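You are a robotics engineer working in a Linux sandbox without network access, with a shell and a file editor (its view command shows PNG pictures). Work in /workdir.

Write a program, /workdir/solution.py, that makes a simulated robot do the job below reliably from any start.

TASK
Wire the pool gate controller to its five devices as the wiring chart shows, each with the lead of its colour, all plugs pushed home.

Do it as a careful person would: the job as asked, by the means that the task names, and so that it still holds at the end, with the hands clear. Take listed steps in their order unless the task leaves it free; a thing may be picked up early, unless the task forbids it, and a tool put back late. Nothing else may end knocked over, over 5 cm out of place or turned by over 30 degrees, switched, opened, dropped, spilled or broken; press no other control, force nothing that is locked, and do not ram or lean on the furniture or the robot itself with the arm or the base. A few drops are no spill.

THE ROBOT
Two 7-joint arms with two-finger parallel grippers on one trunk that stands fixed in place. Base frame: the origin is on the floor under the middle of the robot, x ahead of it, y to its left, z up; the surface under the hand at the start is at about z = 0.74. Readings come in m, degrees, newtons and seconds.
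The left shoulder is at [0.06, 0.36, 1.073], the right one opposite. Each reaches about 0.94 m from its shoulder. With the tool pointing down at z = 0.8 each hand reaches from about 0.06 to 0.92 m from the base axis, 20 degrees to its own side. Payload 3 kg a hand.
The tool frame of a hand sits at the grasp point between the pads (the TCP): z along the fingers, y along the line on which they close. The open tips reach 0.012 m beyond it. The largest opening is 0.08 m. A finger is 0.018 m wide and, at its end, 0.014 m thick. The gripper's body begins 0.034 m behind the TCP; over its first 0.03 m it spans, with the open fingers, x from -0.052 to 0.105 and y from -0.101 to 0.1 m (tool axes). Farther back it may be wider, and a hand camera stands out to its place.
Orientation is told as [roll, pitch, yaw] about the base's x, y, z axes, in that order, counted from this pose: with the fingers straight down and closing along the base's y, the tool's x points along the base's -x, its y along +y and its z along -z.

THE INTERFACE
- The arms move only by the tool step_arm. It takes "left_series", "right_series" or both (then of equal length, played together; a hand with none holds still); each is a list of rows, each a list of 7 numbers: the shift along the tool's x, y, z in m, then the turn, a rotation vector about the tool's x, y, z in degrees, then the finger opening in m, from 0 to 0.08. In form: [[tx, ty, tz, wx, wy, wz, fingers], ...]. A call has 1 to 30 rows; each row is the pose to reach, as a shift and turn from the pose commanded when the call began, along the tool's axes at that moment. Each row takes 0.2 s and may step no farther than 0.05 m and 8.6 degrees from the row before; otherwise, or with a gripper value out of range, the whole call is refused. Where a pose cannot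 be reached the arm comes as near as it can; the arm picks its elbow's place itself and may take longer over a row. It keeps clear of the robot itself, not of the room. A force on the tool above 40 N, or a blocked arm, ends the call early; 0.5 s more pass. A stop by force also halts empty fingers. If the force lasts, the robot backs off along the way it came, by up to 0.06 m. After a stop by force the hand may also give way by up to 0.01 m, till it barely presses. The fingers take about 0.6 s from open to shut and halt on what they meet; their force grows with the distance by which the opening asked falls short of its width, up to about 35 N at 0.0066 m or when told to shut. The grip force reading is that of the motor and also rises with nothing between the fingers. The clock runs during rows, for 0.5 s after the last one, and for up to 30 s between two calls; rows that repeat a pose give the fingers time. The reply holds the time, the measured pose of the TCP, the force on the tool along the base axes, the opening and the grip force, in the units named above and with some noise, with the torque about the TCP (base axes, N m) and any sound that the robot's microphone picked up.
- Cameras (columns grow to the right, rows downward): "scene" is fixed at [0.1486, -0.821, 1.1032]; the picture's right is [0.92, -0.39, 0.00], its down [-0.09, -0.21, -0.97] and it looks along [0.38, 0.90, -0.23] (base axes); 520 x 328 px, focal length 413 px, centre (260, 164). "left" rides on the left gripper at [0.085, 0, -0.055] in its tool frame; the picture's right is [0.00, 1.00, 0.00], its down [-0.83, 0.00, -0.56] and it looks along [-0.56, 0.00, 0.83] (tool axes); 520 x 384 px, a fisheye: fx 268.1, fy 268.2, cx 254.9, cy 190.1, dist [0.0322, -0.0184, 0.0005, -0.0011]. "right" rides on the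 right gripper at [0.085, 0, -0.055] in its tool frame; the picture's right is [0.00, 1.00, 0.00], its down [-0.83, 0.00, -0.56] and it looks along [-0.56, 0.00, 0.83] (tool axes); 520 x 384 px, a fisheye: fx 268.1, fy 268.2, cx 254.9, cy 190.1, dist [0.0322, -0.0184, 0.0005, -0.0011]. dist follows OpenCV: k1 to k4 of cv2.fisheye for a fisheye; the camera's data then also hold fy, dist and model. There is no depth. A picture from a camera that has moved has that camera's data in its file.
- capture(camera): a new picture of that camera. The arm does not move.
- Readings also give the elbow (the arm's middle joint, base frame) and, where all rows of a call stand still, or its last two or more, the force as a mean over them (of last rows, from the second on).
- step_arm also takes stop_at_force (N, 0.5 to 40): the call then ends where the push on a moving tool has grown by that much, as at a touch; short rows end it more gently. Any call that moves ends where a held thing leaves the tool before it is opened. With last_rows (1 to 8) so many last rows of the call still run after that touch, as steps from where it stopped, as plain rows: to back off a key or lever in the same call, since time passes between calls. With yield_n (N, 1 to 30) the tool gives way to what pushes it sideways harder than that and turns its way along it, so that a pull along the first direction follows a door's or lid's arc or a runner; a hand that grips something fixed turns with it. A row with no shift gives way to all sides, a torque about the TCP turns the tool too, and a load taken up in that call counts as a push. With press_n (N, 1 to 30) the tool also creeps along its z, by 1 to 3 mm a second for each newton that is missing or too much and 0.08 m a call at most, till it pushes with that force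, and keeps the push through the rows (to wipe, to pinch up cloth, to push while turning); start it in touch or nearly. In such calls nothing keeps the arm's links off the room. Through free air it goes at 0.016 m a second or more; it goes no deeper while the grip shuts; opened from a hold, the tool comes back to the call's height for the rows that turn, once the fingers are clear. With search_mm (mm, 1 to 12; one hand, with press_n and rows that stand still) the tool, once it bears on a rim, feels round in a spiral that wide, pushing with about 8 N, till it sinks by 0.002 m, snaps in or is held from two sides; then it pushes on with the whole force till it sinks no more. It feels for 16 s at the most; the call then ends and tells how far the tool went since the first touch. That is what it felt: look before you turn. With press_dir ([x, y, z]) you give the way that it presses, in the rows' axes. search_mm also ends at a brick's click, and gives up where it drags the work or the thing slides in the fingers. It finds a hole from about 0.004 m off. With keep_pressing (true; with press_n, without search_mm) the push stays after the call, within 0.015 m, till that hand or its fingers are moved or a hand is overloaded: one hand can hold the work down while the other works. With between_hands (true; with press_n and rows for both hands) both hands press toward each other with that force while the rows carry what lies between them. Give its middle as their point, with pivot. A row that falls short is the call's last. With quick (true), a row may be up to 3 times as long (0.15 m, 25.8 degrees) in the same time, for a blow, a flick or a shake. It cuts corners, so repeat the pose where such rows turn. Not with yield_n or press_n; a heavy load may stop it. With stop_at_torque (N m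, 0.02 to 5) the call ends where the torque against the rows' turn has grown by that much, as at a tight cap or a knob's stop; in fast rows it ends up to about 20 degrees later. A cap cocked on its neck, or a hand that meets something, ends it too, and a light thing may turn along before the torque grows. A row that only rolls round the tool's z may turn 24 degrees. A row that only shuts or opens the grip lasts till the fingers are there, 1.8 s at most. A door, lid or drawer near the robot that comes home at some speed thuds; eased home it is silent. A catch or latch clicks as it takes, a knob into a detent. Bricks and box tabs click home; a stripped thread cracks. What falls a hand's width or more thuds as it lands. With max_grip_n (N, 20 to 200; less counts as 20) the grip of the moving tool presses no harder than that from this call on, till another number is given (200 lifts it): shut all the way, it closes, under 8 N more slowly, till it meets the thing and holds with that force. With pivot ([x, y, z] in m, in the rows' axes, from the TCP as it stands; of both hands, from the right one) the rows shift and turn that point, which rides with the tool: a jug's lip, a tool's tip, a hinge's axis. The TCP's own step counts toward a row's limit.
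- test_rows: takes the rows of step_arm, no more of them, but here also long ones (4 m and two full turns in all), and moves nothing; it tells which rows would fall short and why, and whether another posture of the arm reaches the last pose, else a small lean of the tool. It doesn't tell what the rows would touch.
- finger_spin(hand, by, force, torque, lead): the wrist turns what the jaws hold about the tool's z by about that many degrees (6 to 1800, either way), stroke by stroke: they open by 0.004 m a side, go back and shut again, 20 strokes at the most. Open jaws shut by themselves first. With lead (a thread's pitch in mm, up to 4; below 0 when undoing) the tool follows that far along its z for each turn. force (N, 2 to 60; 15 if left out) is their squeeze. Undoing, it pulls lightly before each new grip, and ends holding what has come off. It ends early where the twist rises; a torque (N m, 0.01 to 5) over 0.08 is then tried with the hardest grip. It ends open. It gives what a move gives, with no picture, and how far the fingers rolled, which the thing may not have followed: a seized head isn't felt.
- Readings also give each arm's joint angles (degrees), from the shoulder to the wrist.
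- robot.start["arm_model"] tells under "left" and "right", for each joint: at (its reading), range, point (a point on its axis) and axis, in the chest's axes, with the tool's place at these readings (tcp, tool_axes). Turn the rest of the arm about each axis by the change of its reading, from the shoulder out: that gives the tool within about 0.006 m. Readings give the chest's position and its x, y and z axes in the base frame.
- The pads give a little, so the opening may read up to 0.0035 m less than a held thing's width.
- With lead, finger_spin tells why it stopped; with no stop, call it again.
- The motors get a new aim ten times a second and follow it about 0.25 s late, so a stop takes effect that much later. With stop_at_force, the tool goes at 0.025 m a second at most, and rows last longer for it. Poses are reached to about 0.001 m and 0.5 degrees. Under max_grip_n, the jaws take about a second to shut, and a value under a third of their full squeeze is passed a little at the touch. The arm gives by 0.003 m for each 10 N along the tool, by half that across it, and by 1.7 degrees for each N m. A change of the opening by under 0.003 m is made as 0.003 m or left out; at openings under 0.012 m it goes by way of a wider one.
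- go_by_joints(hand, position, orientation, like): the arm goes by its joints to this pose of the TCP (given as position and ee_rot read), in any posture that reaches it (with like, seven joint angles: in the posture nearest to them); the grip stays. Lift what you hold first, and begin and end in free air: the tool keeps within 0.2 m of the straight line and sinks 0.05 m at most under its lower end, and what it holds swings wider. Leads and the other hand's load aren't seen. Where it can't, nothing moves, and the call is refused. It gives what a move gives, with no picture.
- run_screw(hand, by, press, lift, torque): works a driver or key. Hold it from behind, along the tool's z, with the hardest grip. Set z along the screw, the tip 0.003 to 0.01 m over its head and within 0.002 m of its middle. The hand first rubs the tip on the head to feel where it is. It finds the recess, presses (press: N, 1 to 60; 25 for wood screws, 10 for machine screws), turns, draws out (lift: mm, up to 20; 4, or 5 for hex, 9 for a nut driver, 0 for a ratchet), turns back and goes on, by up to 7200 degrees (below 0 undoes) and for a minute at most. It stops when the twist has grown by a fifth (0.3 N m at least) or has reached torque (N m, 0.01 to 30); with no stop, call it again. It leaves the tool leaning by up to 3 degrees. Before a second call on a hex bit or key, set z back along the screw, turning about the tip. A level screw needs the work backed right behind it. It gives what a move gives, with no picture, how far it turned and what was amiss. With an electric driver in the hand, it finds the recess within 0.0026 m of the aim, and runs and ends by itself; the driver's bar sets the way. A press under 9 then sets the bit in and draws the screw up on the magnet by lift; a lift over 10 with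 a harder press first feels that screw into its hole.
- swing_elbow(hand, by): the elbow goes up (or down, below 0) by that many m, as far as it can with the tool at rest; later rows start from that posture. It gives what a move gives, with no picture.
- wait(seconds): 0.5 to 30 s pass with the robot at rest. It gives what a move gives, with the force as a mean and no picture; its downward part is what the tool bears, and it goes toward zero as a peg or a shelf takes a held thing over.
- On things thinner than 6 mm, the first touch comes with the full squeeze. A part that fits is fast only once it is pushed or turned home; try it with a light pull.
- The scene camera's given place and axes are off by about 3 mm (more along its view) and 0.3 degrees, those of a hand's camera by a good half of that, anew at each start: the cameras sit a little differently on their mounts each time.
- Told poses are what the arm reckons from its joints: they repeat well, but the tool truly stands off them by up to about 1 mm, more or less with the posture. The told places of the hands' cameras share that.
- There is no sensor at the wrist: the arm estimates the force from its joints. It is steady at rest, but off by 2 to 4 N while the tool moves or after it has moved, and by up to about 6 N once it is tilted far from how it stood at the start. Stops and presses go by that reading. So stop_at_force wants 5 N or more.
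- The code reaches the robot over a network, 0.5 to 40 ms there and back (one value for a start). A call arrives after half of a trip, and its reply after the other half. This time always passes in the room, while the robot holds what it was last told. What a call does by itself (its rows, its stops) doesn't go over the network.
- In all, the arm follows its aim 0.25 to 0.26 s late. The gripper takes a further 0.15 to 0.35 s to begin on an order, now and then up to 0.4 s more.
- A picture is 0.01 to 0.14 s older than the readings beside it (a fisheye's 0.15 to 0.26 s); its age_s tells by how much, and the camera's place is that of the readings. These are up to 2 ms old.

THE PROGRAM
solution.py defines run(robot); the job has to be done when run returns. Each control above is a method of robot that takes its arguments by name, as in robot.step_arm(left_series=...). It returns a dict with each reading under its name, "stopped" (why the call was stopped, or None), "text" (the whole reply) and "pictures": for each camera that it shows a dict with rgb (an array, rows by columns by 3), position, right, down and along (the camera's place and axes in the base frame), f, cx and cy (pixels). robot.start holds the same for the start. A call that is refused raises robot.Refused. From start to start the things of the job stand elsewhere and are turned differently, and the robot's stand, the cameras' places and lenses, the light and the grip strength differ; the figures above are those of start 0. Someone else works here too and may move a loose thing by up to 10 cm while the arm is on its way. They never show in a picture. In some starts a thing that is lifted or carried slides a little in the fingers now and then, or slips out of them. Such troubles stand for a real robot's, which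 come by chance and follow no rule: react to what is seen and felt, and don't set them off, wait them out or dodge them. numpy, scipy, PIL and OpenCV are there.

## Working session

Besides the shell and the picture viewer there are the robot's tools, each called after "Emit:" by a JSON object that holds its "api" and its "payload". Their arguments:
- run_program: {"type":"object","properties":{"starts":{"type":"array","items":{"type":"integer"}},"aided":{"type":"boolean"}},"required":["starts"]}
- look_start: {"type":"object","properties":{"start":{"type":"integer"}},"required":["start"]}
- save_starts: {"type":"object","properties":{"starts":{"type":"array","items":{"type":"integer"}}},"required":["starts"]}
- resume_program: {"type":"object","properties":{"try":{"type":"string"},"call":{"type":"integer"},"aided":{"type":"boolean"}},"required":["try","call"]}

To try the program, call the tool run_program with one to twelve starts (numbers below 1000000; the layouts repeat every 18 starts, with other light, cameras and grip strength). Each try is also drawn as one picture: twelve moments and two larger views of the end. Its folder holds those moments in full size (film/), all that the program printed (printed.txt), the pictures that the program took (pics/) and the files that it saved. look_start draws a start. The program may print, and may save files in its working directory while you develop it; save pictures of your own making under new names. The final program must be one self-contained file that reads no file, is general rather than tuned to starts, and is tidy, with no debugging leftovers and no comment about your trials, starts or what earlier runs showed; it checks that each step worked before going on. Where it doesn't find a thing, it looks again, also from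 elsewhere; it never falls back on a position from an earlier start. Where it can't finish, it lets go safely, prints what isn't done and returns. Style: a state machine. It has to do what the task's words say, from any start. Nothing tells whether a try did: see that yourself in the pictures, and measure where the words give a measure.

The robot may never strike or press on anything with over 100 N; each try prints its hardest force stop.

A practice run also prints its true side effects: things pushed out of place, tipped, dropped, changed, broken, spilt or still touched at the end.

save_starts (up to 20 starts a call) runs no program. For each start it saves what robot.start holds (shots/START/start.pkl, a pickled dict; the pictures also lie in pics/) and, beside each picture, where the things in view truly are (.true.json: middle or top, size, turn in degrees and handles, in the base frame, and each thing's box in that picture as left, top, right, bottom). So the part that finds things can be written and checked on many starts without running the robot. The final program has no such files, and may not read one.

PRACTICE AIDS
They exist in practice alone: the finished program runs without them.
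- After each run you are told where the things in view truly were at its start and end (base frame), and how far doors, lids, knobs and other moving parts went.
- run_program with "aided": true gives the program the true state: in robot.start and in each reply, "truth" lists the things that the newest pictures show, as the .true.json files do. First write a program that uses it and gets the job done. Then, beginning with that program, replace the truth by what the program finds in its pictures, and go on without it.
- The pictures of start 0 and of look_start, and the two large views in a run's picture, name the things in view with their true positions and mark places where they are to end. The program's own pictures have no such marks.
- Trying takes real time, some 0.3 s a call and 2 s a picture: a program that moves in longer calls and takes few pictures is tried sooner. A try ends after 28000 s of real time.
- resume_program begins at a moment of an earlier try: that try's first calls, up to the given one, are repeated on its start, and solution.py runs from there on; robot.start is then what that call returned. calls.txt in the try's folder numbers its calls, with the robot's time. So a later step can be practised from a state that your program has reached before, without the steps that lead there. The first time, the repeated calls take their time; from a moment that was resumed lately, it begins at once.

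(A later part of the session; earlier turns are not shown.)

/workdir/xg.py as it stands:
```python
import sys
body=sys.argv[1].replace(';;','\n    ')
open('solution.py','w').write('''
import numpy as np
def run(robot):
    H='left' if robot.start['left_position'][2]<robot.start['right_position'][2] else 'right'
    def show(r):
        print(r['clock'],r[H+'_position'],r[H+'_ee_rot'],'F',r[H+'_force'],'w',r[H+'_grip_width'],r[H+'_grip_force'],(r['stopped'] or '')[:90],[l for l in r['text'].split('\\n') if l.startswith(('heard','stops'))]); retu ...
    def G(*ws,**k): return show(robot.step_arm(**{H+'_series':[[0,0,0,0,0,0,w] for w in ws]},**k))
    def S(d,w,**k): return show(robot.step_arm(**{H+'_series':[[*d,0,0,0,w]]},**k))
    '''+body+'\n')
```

View /workdir/v/b.png

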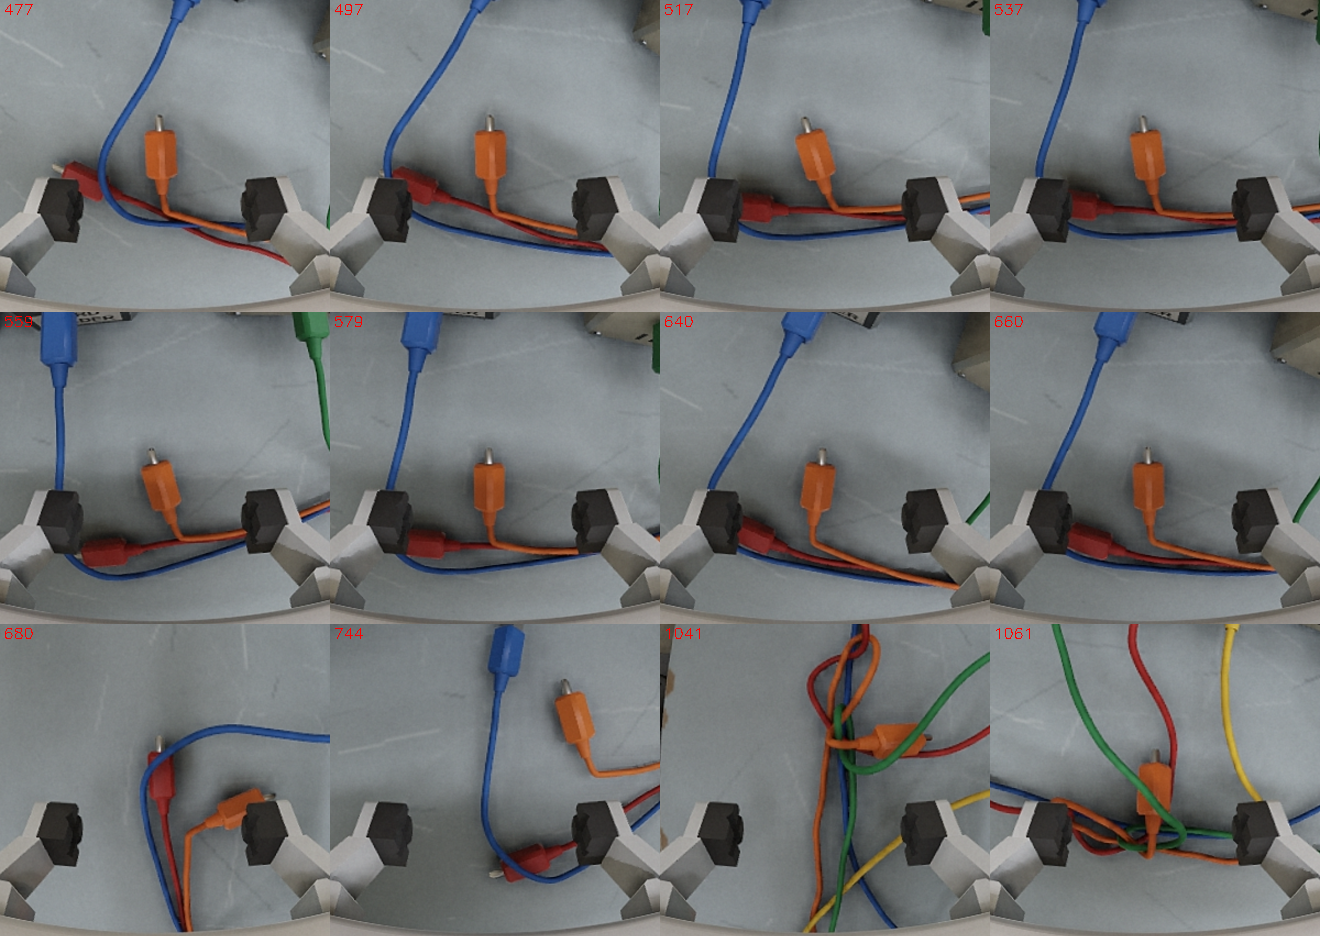

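View /workdir/v/a.png

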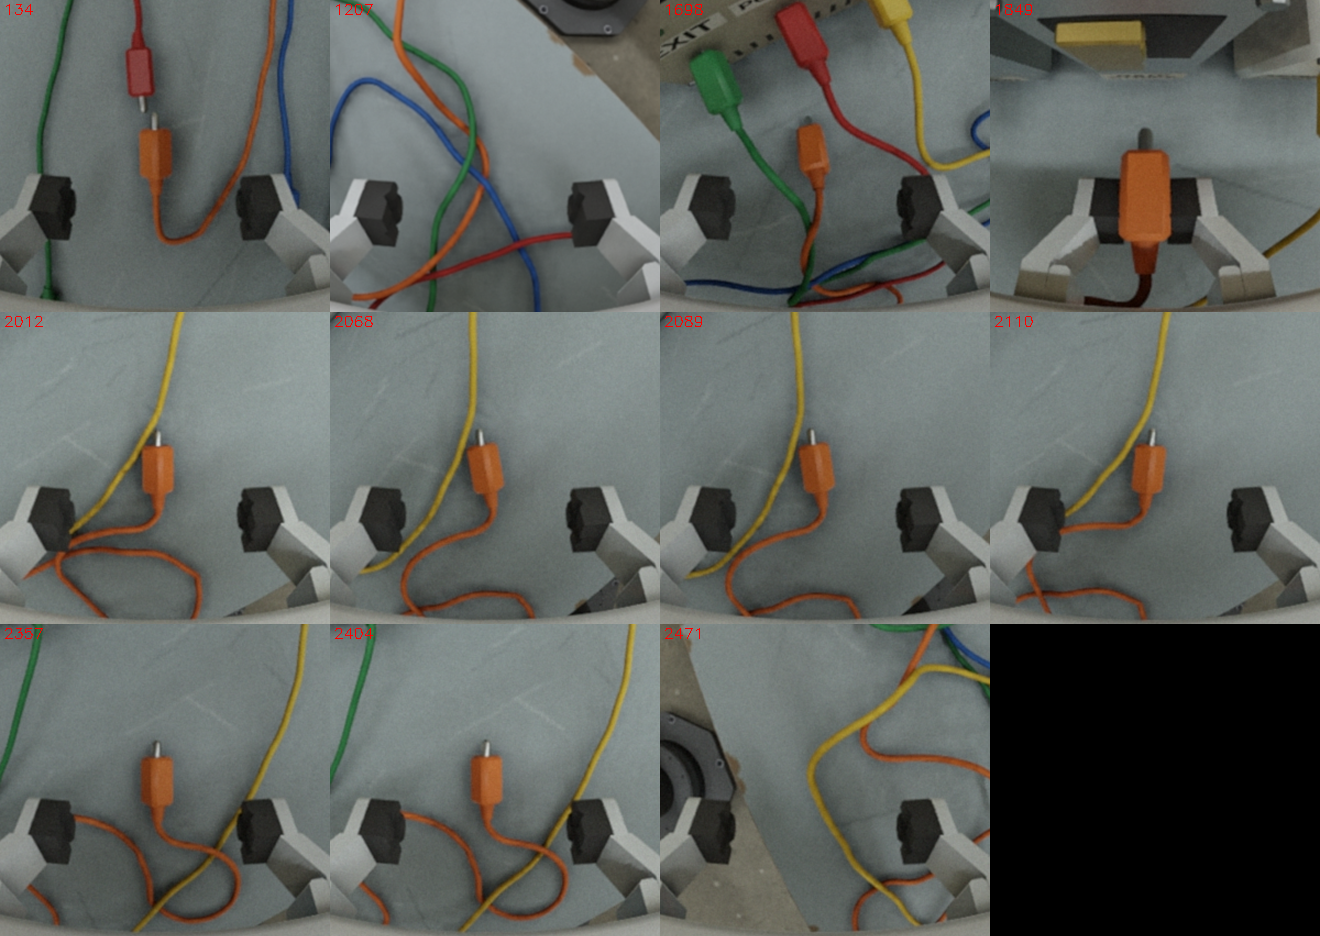

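```bash
cd /workdir && sed -n 133,141p runs/050_start129/calls.txt | tr '\n' ';'; sed -n 476,484p runs/050_start130/calls.txt | tr '\n' ';'; python3 xg.py "G(0,0,0,max_grip_n=20);;G(0,0,0,max_grip_n=200);;G(.028,.028,.028);;G(0,0,0)"
```

```text
133 236.5 s wait;134 236.5 s capture;135 240.1 s step_arm;136 241.8 s step_arm;137 243.3 s step_arm;138 244.6 s step_arm;139 245.6 s step_arm;140 246.3 s go_by_joints;141 247.3 s wait;476 799.7 s wait;477 799.8 s capture;478 802.7 s step_arm;479 804.5 s step_arm;480 806.0 s step_arm;481 807.3 s step_arm;482 808.2 s step_arm;483 809.0 s go_by_joints;484 810.0 s wait;
```

Emit:
{"api": "resume_program", "payload": {"try": "050_start129", "call": 136}}

```text
start 129: the program ran to its end; ended at 248 s after 4 calls; force stops 0; side effects: pg orange lead b is still touched; picture: runs/051_start129/film.png
truly, at the start (base frame, m): blue gate lead middle [0.725, 0.032, 0.744]; blue plug middle [0.716, 0.318, 0.747], turned 3.0 degrees; blue plug middle [0.717, -0.252, 0.747], turned -173.0 degrees; red gate lead middle [0.665, -0.056, 0.744]; red plug middle [0.695, 0.228, 0.748], turned -5.0 degrees; red plug middle [0.636, -0.34, 0.747], turned 174.0 degrees; green gate lead middle [0.546, -0.088, 0.743]; green plug middle [0.518, 0.199, 0.747], turned 6.0 degrees; green plug middle [0.577, -0.374, 0.747], turned -174.0 degrees; orange gate lead middle [0.719, 0.104, 0.745]; orange plug middle [0.696, 0.387, 0.747], turned 3.0 degrees; orange plug middle [0.734, -0.18, 0.747], turned -179.0 degrees; yellow gate lead middle [0.679, 0.217, 0.743]; yellow plug middle [0.629, 0.5, 0.747], turned 10.0 degrees; yellow plug middle [0.743, -0.061, 0.75], turned -166.0 degrees
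truly, at the end (base frame, m): blue gate lead middle [0.692, 0.026, 0.744]; blue plug middle [0.716, 0.311, 0.747], turned -14.0 degrees; blue plug middle [0.717, -0.259, 0.747], turned -166.0 degrees; red gate lead middle [0.537, 0.079, 0.745]; red plug middle [0.585, 0.318, 0.747], turned -58.0 degrees; red plug middle [0.609, -0.191, 0.747], turned -163.0 degrees; green gate lead middle [0.546, -0.088, 0.743]; green plug middle [0.518, 0.199, 0.747], turned 6.0 degrees; green plug middle [0.577, -0.374, 0.747], turned -174.0 degrees; orange gate lead middle [0.676, -0.072, 0.744]; orange plug middle [0.685, 0.21, 0.748], turned -179.0 degrees; orange plug middle [0.629, -0.235, 0.751], turned -168.0 degrees; yellow gate lead middle [0.537, 0.343, 0.743]; yellow plug middle [0.66, 0.541, 0.747], turned -56.0 degrees; yellow plug middle [0.631, 0.118, 0.747], turned -143.0 degrees
243.5 [0.6302, -0.2417, 0.7551] [-0.2, 35.3, -77.9] F [0.7, 3.5, -0.7] w 0.0204 21.2  []
244.6 [0.6302, -0.2417, 0.7551] [-0.2, 35.3, -77.9] F [0.6, 3.6, -0.6] w 0.0199 41.8  []
246.1 [0.6302, -0.2417, 0.7551] [-0.2, 35.3, -77.9] F [0.8, 3.4, -0.7] w 0.0281 0.2  []
247.7 [0.6302, -0.2417, 0.7551] [-0.2, 35.3, -77.9] F [0.8, 3.3, -0.6] w 0.0199 43.8  []
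```

```bash
cd /workdir && cat src/[a-f]_*.py > solution.py && wc -l src/*.py solution.py && cat src/f_job.py
```

```text
   242 src/a_base.py
   161 src/b_panel.py
   150 src/c_arm.py
   332 src/d_sight.py
   307 src/e_plan.py
   604 src/f_job.py
  1796 solution.py
  3592 total


# ----------------------------------------------------------------- the job

AHEAD = np.array([1.0, 0.0, 0.0])
PARK = 0.35
FREE_HEIGHT = 0.19
GAPS = {"left": 0.152, "right": -0.152}
BRINK = TABLE_EDGE + 0.025
RAKE_LEAN = 42.0
MOST_ACTIONS = 80
# The first squeeze in newtons, and the widest opening at which it has a plug and nothing else.
GENTLE_GRIP, CLEAN_WIDTH = 20, 0.0151
# Turns of the plug, and heights, at which one hand offers it to the other.
MEETINGS = ((70, 0.19), (60, 0.225))

# Device ends go before their controller ends, and inner leads before those that will lie over them.
ORDER = ("exit button", "gate strike", "STRIKE", "network box", "NETWORK",
         "EXIT", "card reader", "READER", "power supply", "POWER")

# Upward tilts of the plug, and forces in newtons, with which it is pressed home.
EASINGS = ((0.0, 22), (0.0, 25), (-2.0, 24), (2.5, 24), (-3.0, 27))
ENTERED = 0.0033
# The hand's lean makes up for a plug that has swivelled in the jaws, as far as the housings leave room.
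LEAN_RANGE = (29.0, 50.0)


def require(done, what):
    if not done:
        raise Trouble(what)


def tip_length(colour):
    return TIPS[CHART[colour][2]][2]


def apart(*colours):
    """Whether two leads belong to stretches of the panel that do not overlap."""
    one, other = sorted(sorted(SOCKETS[name][0] for name in CHART[colour][:2]) for colour in colours)
    return one[1] < other[0]


def seated_plug(name, out=0.0):
    """The plug as it stands in a socket, or `out` short of home."""
    return Plug(SOCKETS[name][1], socket_place(name) - (BODY_HALF[0] + out) * AHEAD, np.eye(3))


def working_place(plug, rise=0.009):
    return plug.points([-GRIP_BACK, 0.0, rise])


def plug_in_jaws(colour):
    """A plug in the tool's axes, as a working hold has it."""
    return Plug(colour, -working_place(Plug(colour, np.zeros(3), np.eye(3))) @ WORK_FACING, WORK_FACING.T)


class Job:
    """The state machine.  Each state does one step, checks it and returns the next state."""

    def __init__(self, robot):
        self.robot = robot
        self.arms = {hand: Arm(robot, hand) for hand in HANDS}
        self.arm = self.arms["left"]
        # For each socket with a plug in it, whether the plug is home; and the gap seen when it had snapped in.
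        self.seated, self.home_gaps = {}, {}
        self.tries, self.failed, self.phantoms = collections.Counter(), [], []
        self.servers, self.pictures, self.scene = {}, [], None
        self.hold, self.purpose, self.socket, self.held, self.felt_level = None, None, None, None, False
        self.actions = self.blanks = self.close_looks = self.pushes = self.turns = 0

    def run(self):
        after_trouble = {self.locate: self.report, self.recover: self.finish, self.finish: self.report}
        state = self.locate
        while state:
            try:
                state = state()
            except (Trouble, ValueError, self.robot.Refused) as trouble:
                print(f"{state.__name__}: {trouble}")
                state = after_trouble.get(state, self.recover)

    def other(self):
        return self.arms["right" if self.arm.hand == "left" else "left"]

    def undone(self):
        return [name for name in SOCKETS if not self.seated.get(name)]

    def is_home(self, name, gap):
        """Whether a gap is that of a plug which is home, within what the camera can tell."""
        return gap < self.home_gaps.get(name, 0.0002) + 0.00065 + 0.0002 * min(self.tries["reseat", name], 3)

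    # -- looking

    def locate(self):
        """Find the panel, then measure it and the cameras' mounts from close by."""
        for x, y, lean in ((0.42, 0.26, 8), (0.38, 0.18, 14), (0.42, 0.34, 2)):
            for arm in self.arms.values():
                arm.glide((np.array([x, y * arm.side, 1.07]), camera_behind(lean, 0)))
            panel, score = find_panel([arm.look() for arm in self.arms.values()])
            if score > 0.4:
                break
        require(score > 0.4, "the pictures do not show the panel")
        for arm in self.arms.values():
            arm.settle(arm.mount, panel)
            arm.swing(*outlook(PARK * arm.side))
        views = []
        for further in (0.0, 0.03):
            for arm in self.arms.values():
                for eye, facing in (([-0.19, 0.05, 0.22], camera_behind(0, 0)),
                                    ([-0.14, 0.17, 0.25], camera_ahead(34, 70 * arm.side)),
                                    ([-0.19, 0.30, 0.22], camera_behind(0, 0))):
                    arm.swing(*camera_at((np.array(eye) + [0.0, further, 0.0]) * [1, arm.side, 1], facing))
                    views.append(arm.look())
                arm.swing(*outlook(PARK * arm.side))
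            panel, mounts, sightings = calibrate(views, panel, 0.0003)
            if sightings >= 14:
                break
        require(sightings >= 8, "the pictures do not show the sockets")
        for arm in self.arms.values():
            arm.settle(mounts[arm.hand], panel)
        for name in SOCKETS:
            self.servers[name] = [arm for arm in self.arms.values() if all(
                arm.reaches(working_place(seated_plug(name, out)), WORK_FACING) for out in (-0.01, 0.06))]
        return self.survey

    def survey(self):
        """Look over the table; where a plug is not seen or cannot be taken, look again from elsewhere."""
        if self.actions > MOST_ACTIONS or self.blanks > 3:
            return self.finish
        if any("pop" in arm.heard for arm in self.arms.values()) or not self.undone():
            return self.inspect
        self.pictures = self.look_from(self.other(), [PARK]) + self.look_from(self.arm, [0.0, PARK])
        self.scene = Scene(self.pictures, self.seated, self.phantoms)
        if self.scene.doubtful or self.blanks:
            for arm in self.arms.values():
                self.pictures += self.look_from(arm, [y - 0.03 * self.blanks for y in (0.12, 0.26, 0.48)], 0.22)
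            self.scene = Scene(self.pictures, self.seated, self.phantoms)
        self.close_looks = 0
        return self.choose

    def look_from(self, arm, places, height=0.27):
        pictures = []
        self.rise(arm)
        for y in places:
            arm.swing(*outlook(y * arm.side, height))
            pictures.append(Picture(arm.look()))
        if places[-1] != PARK:
            arm.swing(*outlook(PARK * arm.side))
        return pictures

    def gap_at(self, name):
        """Look down on a socket: how far its plug is from home, or None if it has none."""
        self.arm = able_arm(self.servers[name], working_place(seated_plug(name)), WORK_FACING) or self.servers[name][0]
        readings = []
        for aside in (0.0, 0.025, -0.025):
            self.approach(working_place(seated_plug(name, 0.055)) + [0.0, aside, 0.04], WORK_FACING, 0.05)
            picture = Picture(self.arm.look())
            plug, support = fit_plug([picture], seated_plug(name, 0.002), np.array([5, 1, 0.1, 0.1, 0.3, 2]),
                                     (0.008, 0.003, 0.001))
            if colour_share(picture, plug) > 0.4:
                readings.append((support, -plug.points(BODY_HALF * AHEAD)[0]))
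                if support > 0.5:
                    break
        return max(readings)[1] if readings else None

    def inspect(self):
        """See that every plug which was pushed home still is; if one is missing, look at the other sockets too."""
        for name in sorted(SOCKETS if self.blanks else self.seated, key=lambda name: -SOCKETS[name][0]):
            gap = self.gap_at(name)
            if gap is None:
                self.seated.pop(name, None)
            else:
                self.seated[name] = self.seated.get(name) and self.is_home(name, gap)
        for arm in self.arms.values():
            arm.heard.clear()
        return self.survey if self.undone() else self.finish

    # -- choosing

    def choose(self):
        """First move the plugs that lie too near the table's edge or the panel, then plug in the easiest."""
        self.actions += 1
        scene, options = self.scene, []
        stuck = [plug for plug in scene.plugs if plug.seen and not is_free(
            plug, scene.relief, self.servers[plug.socket] if self.tries["move", plug.socket] < 3 else None)]
        for plug in scene.plugs:
            wait = 0.0 if plug in stuck else self.order_cost(plug) + 6.0 * bool(stuck) + 6.0 * (not plug.seen)
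            hold = plug.seen and self.best_hold(scene, plug, "plug in", self.servers[plug.socket])
            if hold:
                options.append((wait + hold.cost + 3.0 * self.bars(plug), "plug in", hold))
            may_fall = plug.place[0] < BRINK and not scene.anchors(plug)
            easy = hold and hold.cost <= 1.0 and is_free(plug, Relief(SOCKETS), self.servers[plug.socket])
            if may_fall or not easy:
                hold = self.best_hold(scene, plug, "move", self.arms.values())
                wait = -1.0 if may_fall else wait + 1.2 * (not stuck) + 2 * (plug.place[0] + 0.25)
                if hold:
                    options.append((wait + hold.cost, "move", hold))
        options = [(cost + 0.6 * self.tries[purpose, hold.plug.socket], purpose, hold)
                   for cost, purpose, hold in options]
        for hand, y in GAPS.items():
            if any(plug.place[1] * y > 0 for plug in stuck) and all(
                    abs(SOCKETS[name][0] - y) > 0.115 for name in self.seated):
                in_mouth = any(np.linalg.norm(plug.place - [-0.01, y, 0.0]) < 0.04 for plug in scene.plugs)
                options.append((2.4 + 0.8 * self.tries["rake", hand] + 1.5 * in_mouth, "rake", hand))
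        options += [(2.0 * self.tries["reseat", name], "reseat", name) for name in self.undone() if name in self.seated]
        self.blanks = 0 if options else self.blanks + 1
        if not options:
            self.phantoms.clear()
            return self.inspect if self.blanks == 2 else self.survey
        _, self.purpose, choice = min(options, key=lambda option: option[0])
        if self.purpose == "rake":
            self.arm = self.arms[choice]
            return self.rake
        self.socket = choice if self.purpose == "reseat" else choice.plug.socket
        self.tries[self.purpose, self.socket] += 1
        self.pushes, self.turns, self.felt_level = 0, 0, False
        if self.purpose == "reseat":
            return self.reseat
        self.hold, self.arm = choice, choice.arm
        return self.take

    def order_cost(self, plug):
        """Cost of taking a plug before its turn."""
        before = [SOCKETS[name][1] for name in ORDER[:ORDER.index(plug.socket)] if name not in self.seated]
        return (0.1 * len(before) + 2.5 * (plug.colour in before)
                + 2.5 * any(apart(plug.colour, colour) for colour in before))

    def bars(self, plug):
        """Whether a plug, once in its socket, would keep the hand from another."""
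        after = Relief([*self.seated, plug.socket])
        return any(is_free(other, self.scene.relief) and not is_free(other, after) for other in self.scene.plugs
                   if other is not plug and other.seen)

    def best_hold(self, scene, plug, purpose, arms, near=None):
        def failed_before(hold):
            return sum((np.linalg.norm(hold.place - other.place) < 0.015) * (hold.plug.colour == other.plug.colour)
                       * (0.5 + 0.7 * (abs(wrap(hold.yaw - other.yaw)) < 12 and hold.gap == other.gap))
                       for other in self.failed)

        holds = working_holds(plug) if purpose == "plug in" else moving_holds(plug)
        if near:
            holds = [hold for hold in holds
                     if np.linalg.norm(hold.place - near.place) < 0.04 and abs(wrap(hold.yaw - near.yaw)) < 45]
        return scene.best_hold(holds, arms, failed_before)

    # -- moving about

    def rise(self, arm):
        """Bring a hand up over the housings and away from the board."""
        if arm.place[2] < FREE_HEIGHT - 0.06:
            top = np.r_[min(arm.place[0], -0.09), arm.place[1], FREE_HEIGHT]
            arm.glide((np.r_[arm.place[:2], max(arm.place[2], 0.09)], arm.facing), (top, arm.facing),
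                      stride=0.025, opening=0.06)

    def make_room(self, *poses):
        """Park the other hand clear of the poses that this one is to take."""
        other = self.other()
        furthest = max(other.side * (place - back * facing[:, 2])[1] for place, facing in poses for back in (0.0, 0.25))
        place, facing = outlook(other.side * max(PARK, furthest + 0.28))
        if other.side * (place - other.place)[1] > 0.01 or other.place[2] < place[2] - 0.02:
            self.rise(other)
            other.swing(place, facing)

    def approach(self, place, facing, opening, joints=None, **options):
        """Come to a pose, from above unless the hand already faces that way at that height."""
        arm = self.arm
        self.make_room((place, facing))
        if np.linalg.norm(turn_between(arm.facing, facing)) > 5 or abs(arm.place[2] - place[2]) > 0.01:
            self.rise(arm)
            joints = arm.posture(place, facing) if joints is None else joints
            for x, z in ((min(place[0], -0.09), FREE_HEIGHT), (-0.12, FREE_HEIGHT), (min(place[0], -0.12), 0.14)):
                over = np.array([x, place[1], z]), facing
                if arm.follow([over], joints) is not None:
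                    break
            require(arm.swing(*over, arm.follow([over], joints)), "no way over the place")
        require(arm.glide((place, facing), opening=opening, **options), "no way down to the place")

    def tow(self, *poses):
        """Move with a lead in the jaws.  After each snag it may be pulled a little harder."""
        done = self.arm.tow(poses, min(7 + 4 * self.tries["snag", self.socket], 19))
        self.tries["snag", self.socket] += not done
        return done

    # -- freeing plugs

    def rake(self):
        """Reach behind the leads in a gap between the housings and draw them out."""
        arm, facing = self.arm, camera_ahead(RAKE_LEAN, 0)
        depth = min(0.085 + 0.035 * self.tries["rake", arm.hand], 0.19)
        self.tries["rake", arm.hand] += 1
        inside = np.array([-0.001, GAPS[arm.hand], tcp_height(RAKE_LEAN, 0.001)])
        mouth = inside + 0.003 * UP
        self.approach(mouth - 0.1 * facing[:, 2], facing, 0.0)
        require(arm.glide((mouth - 0.025 * facing[:, 2], facing), hold=2), "no way into the gap")
        arm.glide((mouth, facing), (inside, facing), stride=0.005, stop_at_force=8)
        arm.glide((np.r_[-0.02, inside[1], arm.place[2]], facing), (inside - depth * AHEAD, facing), stride=0.015)
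        arm.shift([0.004, 0.0, 0.03])
        return self.survey

    def take(self):
        """Look at the plug from close above and settle on a hold."""
< truncated lines 310-319 >
...planned.reach < SHORT_REACH:
            fitted, support = fit_plug([close], plug, np.array([4, 4, 0.3, 0.5, 0.5, 8]), (0.008, 0.003, 0.001))
            if support + colour_share(close, fitted) > 0.8:
                plug = fitted
            else:
                self.phantoms.append(plug)
                require(not planned.on_body, "the plug is not where it seemed to be")
        self.failed.pop()
        self.scene.adopt(plug, self.socket)
        self.hold = self.best_hold(self.scene, plug, self.purpose, [arm], planned)
        if not self.hold:
            self.failed.append(planned)
        elif self.hold.cost < planned.cost + 1.2 or self.close_looks > 1:
            return self.grasp
        return self.survey if self.close_looks > 1 else self.choose

    def grasp(self):
        """Close the jaws on the plug or on its cable."""
        arm, hold = self.arm, self.hold
        self.failed.append(hold)
        require(arm.glide((hold.place + HOVER * UP, hold.facing), (hold.place + 0.02 * UP, hold.facing),
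                          opening=hold.opening, hold=2), "no way down to the plug")
        arm.glide(*[(hold.place + over * UP, hold.facing) for over in (0.003, 0.001, 0.0)],
                  stride=0.005, stop_at_force=9)
        require(arm.place[2] < hold.place[2] + 0.004, "a finger came down on something")
        width = arm.grip(0.0, GENTLE_GRIP)
        require(width > (0.008 if hold.on_body else 0.001), "the jaws closed on nothing")
        require(width < (0.017 if hold.on_body else 0.0055), "the jaws closed on more than the lead")
        self.failed.pop()
        # The full squeeze would wedge a cable that lies between finger and plug hard against the table.
        if width < CLEAN_WIDTH:
            width = arm.grip(0.0)
        if self.purpose == "plug in" and 0.0127 < width < CLEAN_WIDTH:
            return self.carry
        require(self.tow((arm.place + LAY_RISE * UP, arm.facing)), "the lead did not come up")
        return self.lay if hold.reach < SHORT_REACH else self.draw

    def draw(self):
        """Pull a cable, held far from its plug, so that the plug comes away from the panel."""
        arm, (end, _) = self.arm, self.scene.draw_end(self.hold)
        self.make_room((end, arm.facing))
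        self.tow((np.r_[min(arm.place[0], -0.1), arm.place[1:]], arm.facing), (end, arm.facing))
        return self.put_down

    def lay(self):
        """Bring the held plug to a free spot on the table: the more often it has been moved, the nearer its socket."""
        urge = 1.0 + 3.0 * max(self.tries["move", self.socket] - 1, 0)
        route = self.scene.lay_route(self.hold, self.servers[self.socket], urge)
        require(route, "no free spot for the plug")
        self.make_room(*route)
        require(self.tow(*route[:-1]), "the lead did not come along")
        return self.put_down

    def put_down(self):
        arm = self.arm
        arm.glide((np.r_[arm.place[:2], self.hold.place[2] + 0.002], arm.facing), stride=0.005, stop_at_force=8)
        arm.grip(0.026 if self.hold.on_body else 0.016)
        arm.shift(0.05 * UP, stride=0.02)
        return self.survey

    # -- plugging in

    def carry(self):
        """Lift the plug and turn it to the panel."""
        arm, hold = self.arm, self.hold
        lying = Plug(hold.plug.colour, np.r_[(hold.place + GRIP_BACK * heading(hold.yaw))[:2], BODY_HALF[2]],
                     turn("z", hold.yaw))
        self.note_held(lying)
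        out_from_under = hold.place - 0.045 * heading(hold.yaw) + 0.002 * UP, hold.facing
        if hold.plug.covered[STATIONS > 0].max() > 0.3 and self.scene.relief.admits(*out_from_under, 0.015):
            self.tow(out_from_under)
        x, y, _ = arm.place
        require(self.tow((np.array([x, y, CARRY_HEIGHT]), hold.facing),
                         (np.array([min(x, CARRY_X), y, CARRY_HEIGHT]), hold.facing),
                         carrying(np.clip(SOCKETS[self.socket][0], y - 0.08, y + 0.08))), "the plug did not come along")
        return self.stretch

    def stretch(self):
        """Draw the lead's loose end out from among the other leads and up to its port."""
        arm, colour = self.arm, self.held.colour
        port, y = CHART[colour][0], SOCKETS[self.socket][0]
        side = np.sign(y - PORTS[port])
        beyond = any((PORTS[port] - plug.place[1]) * side > 0.03 for plug in self.scene.plugs if plug.socket == port)
        if beyond and any(apart(colour, SOCKETS[name][1]) for name in self.seated):
            ends = [np.array([x, PORTS[port] + side * far, 0.21])
                    for far in (0.54, 0.5, 0.46, 0.42, 0.37) for x in (-0.22, -0.17, CARRY_X)]
            end = next((end for end in ends if arm.reaches(end, WORK_FACING)), arm.place)
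            arm.tow([carrying(y), (end, WORK_FACING)], 7)
        require(self.tow(carrying(y)), "the plug did not come along")
        return self.aim

    def tool_pose(self, out):
        """Pose of the hand that has the held plug's body `out` from the face, in line with its socket."""
        facing = self.held.axes.T
        return seated_plug(self.socket, out).place - facing @ self.held.place, facing

    def in_hand(self):
        """The held plug, where the hand now has it."""
        return Plug(self.held.colour, self.arm.place + self.arm.facing @ self.held.place,
                    self.arm.facing @ self.held.axes)

    def note_held(self, plug):
        arm = self.arm
        self.held = Plug(plug.colour, (plug.place - arm.place) @ arm.facing, arm.facing.T @ plug.axes)

    def aim(self):
        """See how the plug sits in the jaws."""
        arm, colour = self.arm, self.held.colour
        require(self.tow(self.tool_pose(tip_length(colour) + 0.02)), "no way to the socket")
        picture = Picture(arm.look())
        require(arm.read("grip_width") > 0.008, "the plug has slipped out")
        guess = self.in_hand()
        plug = sight_held(picture, guess)
        if plug is None or cover_along(picture, plug)[STATIONS > 0.004].mean() > 0.1:
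            # A picture can mislead, so at every third doubt the light push is left to tell.
            self.tries["doubt", self.socket] += 1
            if self.tries["doubt", self.socket] % 3:
                return self.withdraw
            plug = plug or guess
        if CHART[colour][2] == "flat" and not (self.felt_level or tip_is_level(picture, plug)):
            self.note_held(plug.pitched(guess.pitch - plug.pitch))
            return self.turn_over
        # A view from above tells height and pitch poorly, so before the first push small changes of them are ignored.
        if not self.pushes:
            plug = plug.pitched(-np.clip(plug.pitch - guess.pitch, -4, 1.5))
            plug.place[2] -= np.clip(plug.place[2] - guess.place[2], -0.003, 0.0007)
        self.note_held(plug)
        lean = np.degrees(np.arccos(-self.held.axes[2, 2]))
        excess = lean - np.clip(lean, *LEAN_RANGE)
        self.held = self.held.pitched(excess, BODY_HALF[0] + tip_length(colour))
        return self.push if abs(excess) < 12 else self.withdraw

    def tip_is_in(self, depth):
        """Whether the hand stands as if the held tip were that deep in its socket."""
        beyond, *aside = self.arm.place - self.tool_pose(tip_length(self.held.colour) - depth)[0]
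        return beyond > 0 and np.hypot(*aside) < 0.0065

    def push(self):
        """Bring the tip into the socket under a light push; feel for the hole if it meets the rim."""
        arm, length = self.arm, tip_length(self.held.colour)
        self.pushes += 1
        arm.heard.discard("snap")
        arm.glide(self.tool_pose(length + 0.012), self.tool_pose(length + 0.002), stride=0.005, stop_at_force=10)
        arm.press(AHEAD, 12, hold=9)
        if not self.tip_is_in(ENTERED):
            arm.press(AHEAD, 12, search_mm=6)
        return self.ease if self.tip_is_in(0.001) or "snap" in arm.heard else self.back_off

    def ease(self):
        """Press the plug until it snaps home, rocking it a little and giving way to side forces."""
        arm, give = self.arm, np.zeros(3)
        tip = self.held.points([BODY_HALF[0] + 0.005, 0.0, 0.0])
        for tilt, force in EASINGS:
            facing = turn("y", -tilt) @ self.held.axes.T
            arm.press(AHEAD, force, (arm.place + (arm.facing - facing) @ tip + give, facing))
            if "snap" in arm.heard:
                arm.press(AHEAD, 24)
                return self.release
            give = np.clip((arm.force() - 2 * UP) * [0.0, 0.00012, 0.00012], -0.0015, 0.0015)
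        # A plug that had only crept out goes home without a snap; at every other try it is drawn out altogether.
        stays = self.tip_is_in(ENTERED) if self.pushes else self.tries["reseat", self.socket] % 2
        return self.release if stays else self.back_off

    def back_off(self):
        """Draw the tip away from the face, to aim again or to take the plug afresh."""
        arm = self.arm
        arm.shift(-0.025 * AHEAD, stride=0.005)
        arm.heard.discard("snap")
        if arm.read("grip_width") < 0.008:
            return self.release
        return self.aim if self.pushes < 2 else self.withdraw

    def release(self):
        """Let go, and see that the plug stays home."""
        arm, name = self.arm, self.socket
        arm.grip(0.026)
        arm.glide((arm.place + [-0.012, 0.0, 0.03], arm.facing),
                  (working_place(seated_plug(name, 0.055)) + 0.04 * UP, WORK_FACING), stride=0.02)
        gap = self.gap_at(name)
        if gap is not None:
            if "snap" in arm.heard and gap < 0.0018 + 0.0004 * min(self.tries["reseat", name], 3):
                self.home_gaps[name] = gap
            self.seated[name] = ("snap" in arm.heard or self.purpose == "reseat") and self.is_home(name, gap)
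        return self.survey

    def reseat(self):
        """Take a plug that stands in its socket, to press it again."""
        name = self.socket
        gap = self.gap_at(name)
        if gap is None:
            del self.seated[name]
            return self.survey
        arm, plug = self.arm, seated_plug(name, gap)
        arm.glide((working_place(plug) + [-0.012, 0.0, 0.03], WORK_FACING), opening=0.035, hold=2)
        arm.glide((working_place(plug), WORK_FACING), stride=0.005, stop_at_force=9)
        require(arm.place[2] < working_place(plug)[2] + 0.005, "a finger came down on something")
        require(arm.grip(0.0) > 0.008, "the jaws closed on nothing")
        del self.seated[name]
        self.note_held(plug)
        plug.socket, plug.cable = name, []
        self.hold = working_holds(plug)[0]
        self.hold.arm = arm
        arm.heard.discard("snap")
        return self.ease

    def withdraw(self):
        """Back away from the socket, to lay the plug down and take it afresh."""
        arm = self.arm
        self.tow((np.r_[-0.08, arm.place[1:]], arm.facing), (np.array([CARRY_X, arm.place[1], 0.06]), WORK_FACING))
        return self.lay

    def meeting(self):
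        """Poses in which this hand can offer the held tip and the other take it, with the other's joint angles."""
        arm, helper = self.arm, self.other()
        tip = self.held.points([BODY_HALF[0] + tip_length(self.held.colour) + 0.003, 0.0, 0.0])
        places = sorted(np.arange(-0.24, 0.25, 0.06), key=lambda y: abs(y - arm.place[1] / 3))
        for y, (yaw, z) in itertools.product(places, [(-yaw * arm.side, z) for yaw, z in MEETINGS]):
            offer = np.array([-0.19, y, z]), camera_ahead(WORK_LEAN, yaw)
            take = offer[0] + offer[1] @ tip, camera_ahead(89, yaw + 180)
            ready = take[0] + 0.07 * heading(yaw), take[1]
            if (self.scene.slack_to(self.held, offer[0] - 0.04 * heading(yaw), 0.04) > 0
                    and self.scene.relief.admits(*ready, 0.06) and arm.reaches(*offer, [carrying(y)])):
                joints = helper.posture(*ready, [take, (take[0], take[1] @ turn("z", 90 * helper.side))])
                if joints is not None:
                    return offer, ready, take, joints
        return None

    def take_tip(self, place, facing):
        """Close the other hand on the held tip and tell its width; try again if the jaws meet the body or nothing."""
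        helper = self.other()
        for _ in range(3):
            helper.grip(0.034)
            require(helper.glide((place, facing), stride=0.015), "no way to the plug's tip")
            width = helper.grip(0.0)
            if 0.005 < width < 0.0125:
                return width
            place = place + facing[:, 2] * (0.004 if width <= 0.005 else -0.004)
        return None

    def turn_over(self):
        """A flat tip stands on edge: the other hand takes it and gives it a quarter turn between the open jaws."""
        arm, helper, meeting = self.arm, self.other(), self.meeting()
        self.turns += 1
        if meeting is None or self.turns > 2:
            return self.withdraw
        offer, ready, take, joints = meeting
        self.make_room(offer)
        way = [carrying(arm.place[1]), carrying(offer[0][1])]
        require(self.tow(*way, offer), "the plug did not come along")
        require(helper.swing(*ready, joints), "no way to the plug's tip")
        width = self.take_tip(*take)
        if width and width > 0.0095:
            self.felt_level = True
        elif width:
            arm.grip(0.036)
            helper.glide((helper.place, helper.facing @ turn("z", 90 * helper.side)))
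            arm.grip(0.0)
            self.held = plug_in_jaws(self.held.colour)
        helper.grip(0.034)
        helper.glide((ready[0], helper.facing), stride=0.02)
        helper.swing(*outlook(PARK * helper.side))
        self.make_room(*way)
        require(arm.read("grip_width") > 0.008 and self.tow(*way[::-1]), "the plug did not come along")
        return self.aim

    # -- ending

    def recover(self):
        """Set down whatever is held, let go and start again from a survey."""
        arm, helper = self.arm, self.other()
        self.actions += 1
        if helper.opening == 0:
            helper.grip(0.034)
        if arm.opening == 0 and arm.read("grip_width") > 0.001 and arm.place[2] > 0.03:
            arm.tow([(np.r_[min(arm.place[0], -0.125), arm.place[1:]], arm.facing)], 10)
            arm.glide((np.r_[arm.place[:2], 0.024], arm.facing), stride=0.005, stop_at_force=8)
        arm.grip(max(arm.opening, min(0.08, arm.read("grip_width") + 0.012)))
        arm.shift(0.04 * UP, stride=0.02)
        return self.survey

    def finish(self):
        """Take the hands clear."""
        for arm in self.arms.values():
            self.rise(arm)
            arm.swing(*outlook(PARK * arm.side))
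        return self.report

    def report(self):
        """Say how far the job got."""
        undone = [f"{SOCKETS[name][1]} lead at {name}" for name in self.undone()]
        print("Not plugged in: " + ", ".join(undone) if undone else "All ten plugs are home.")


def run(robot):
    Job(robot).run()
```

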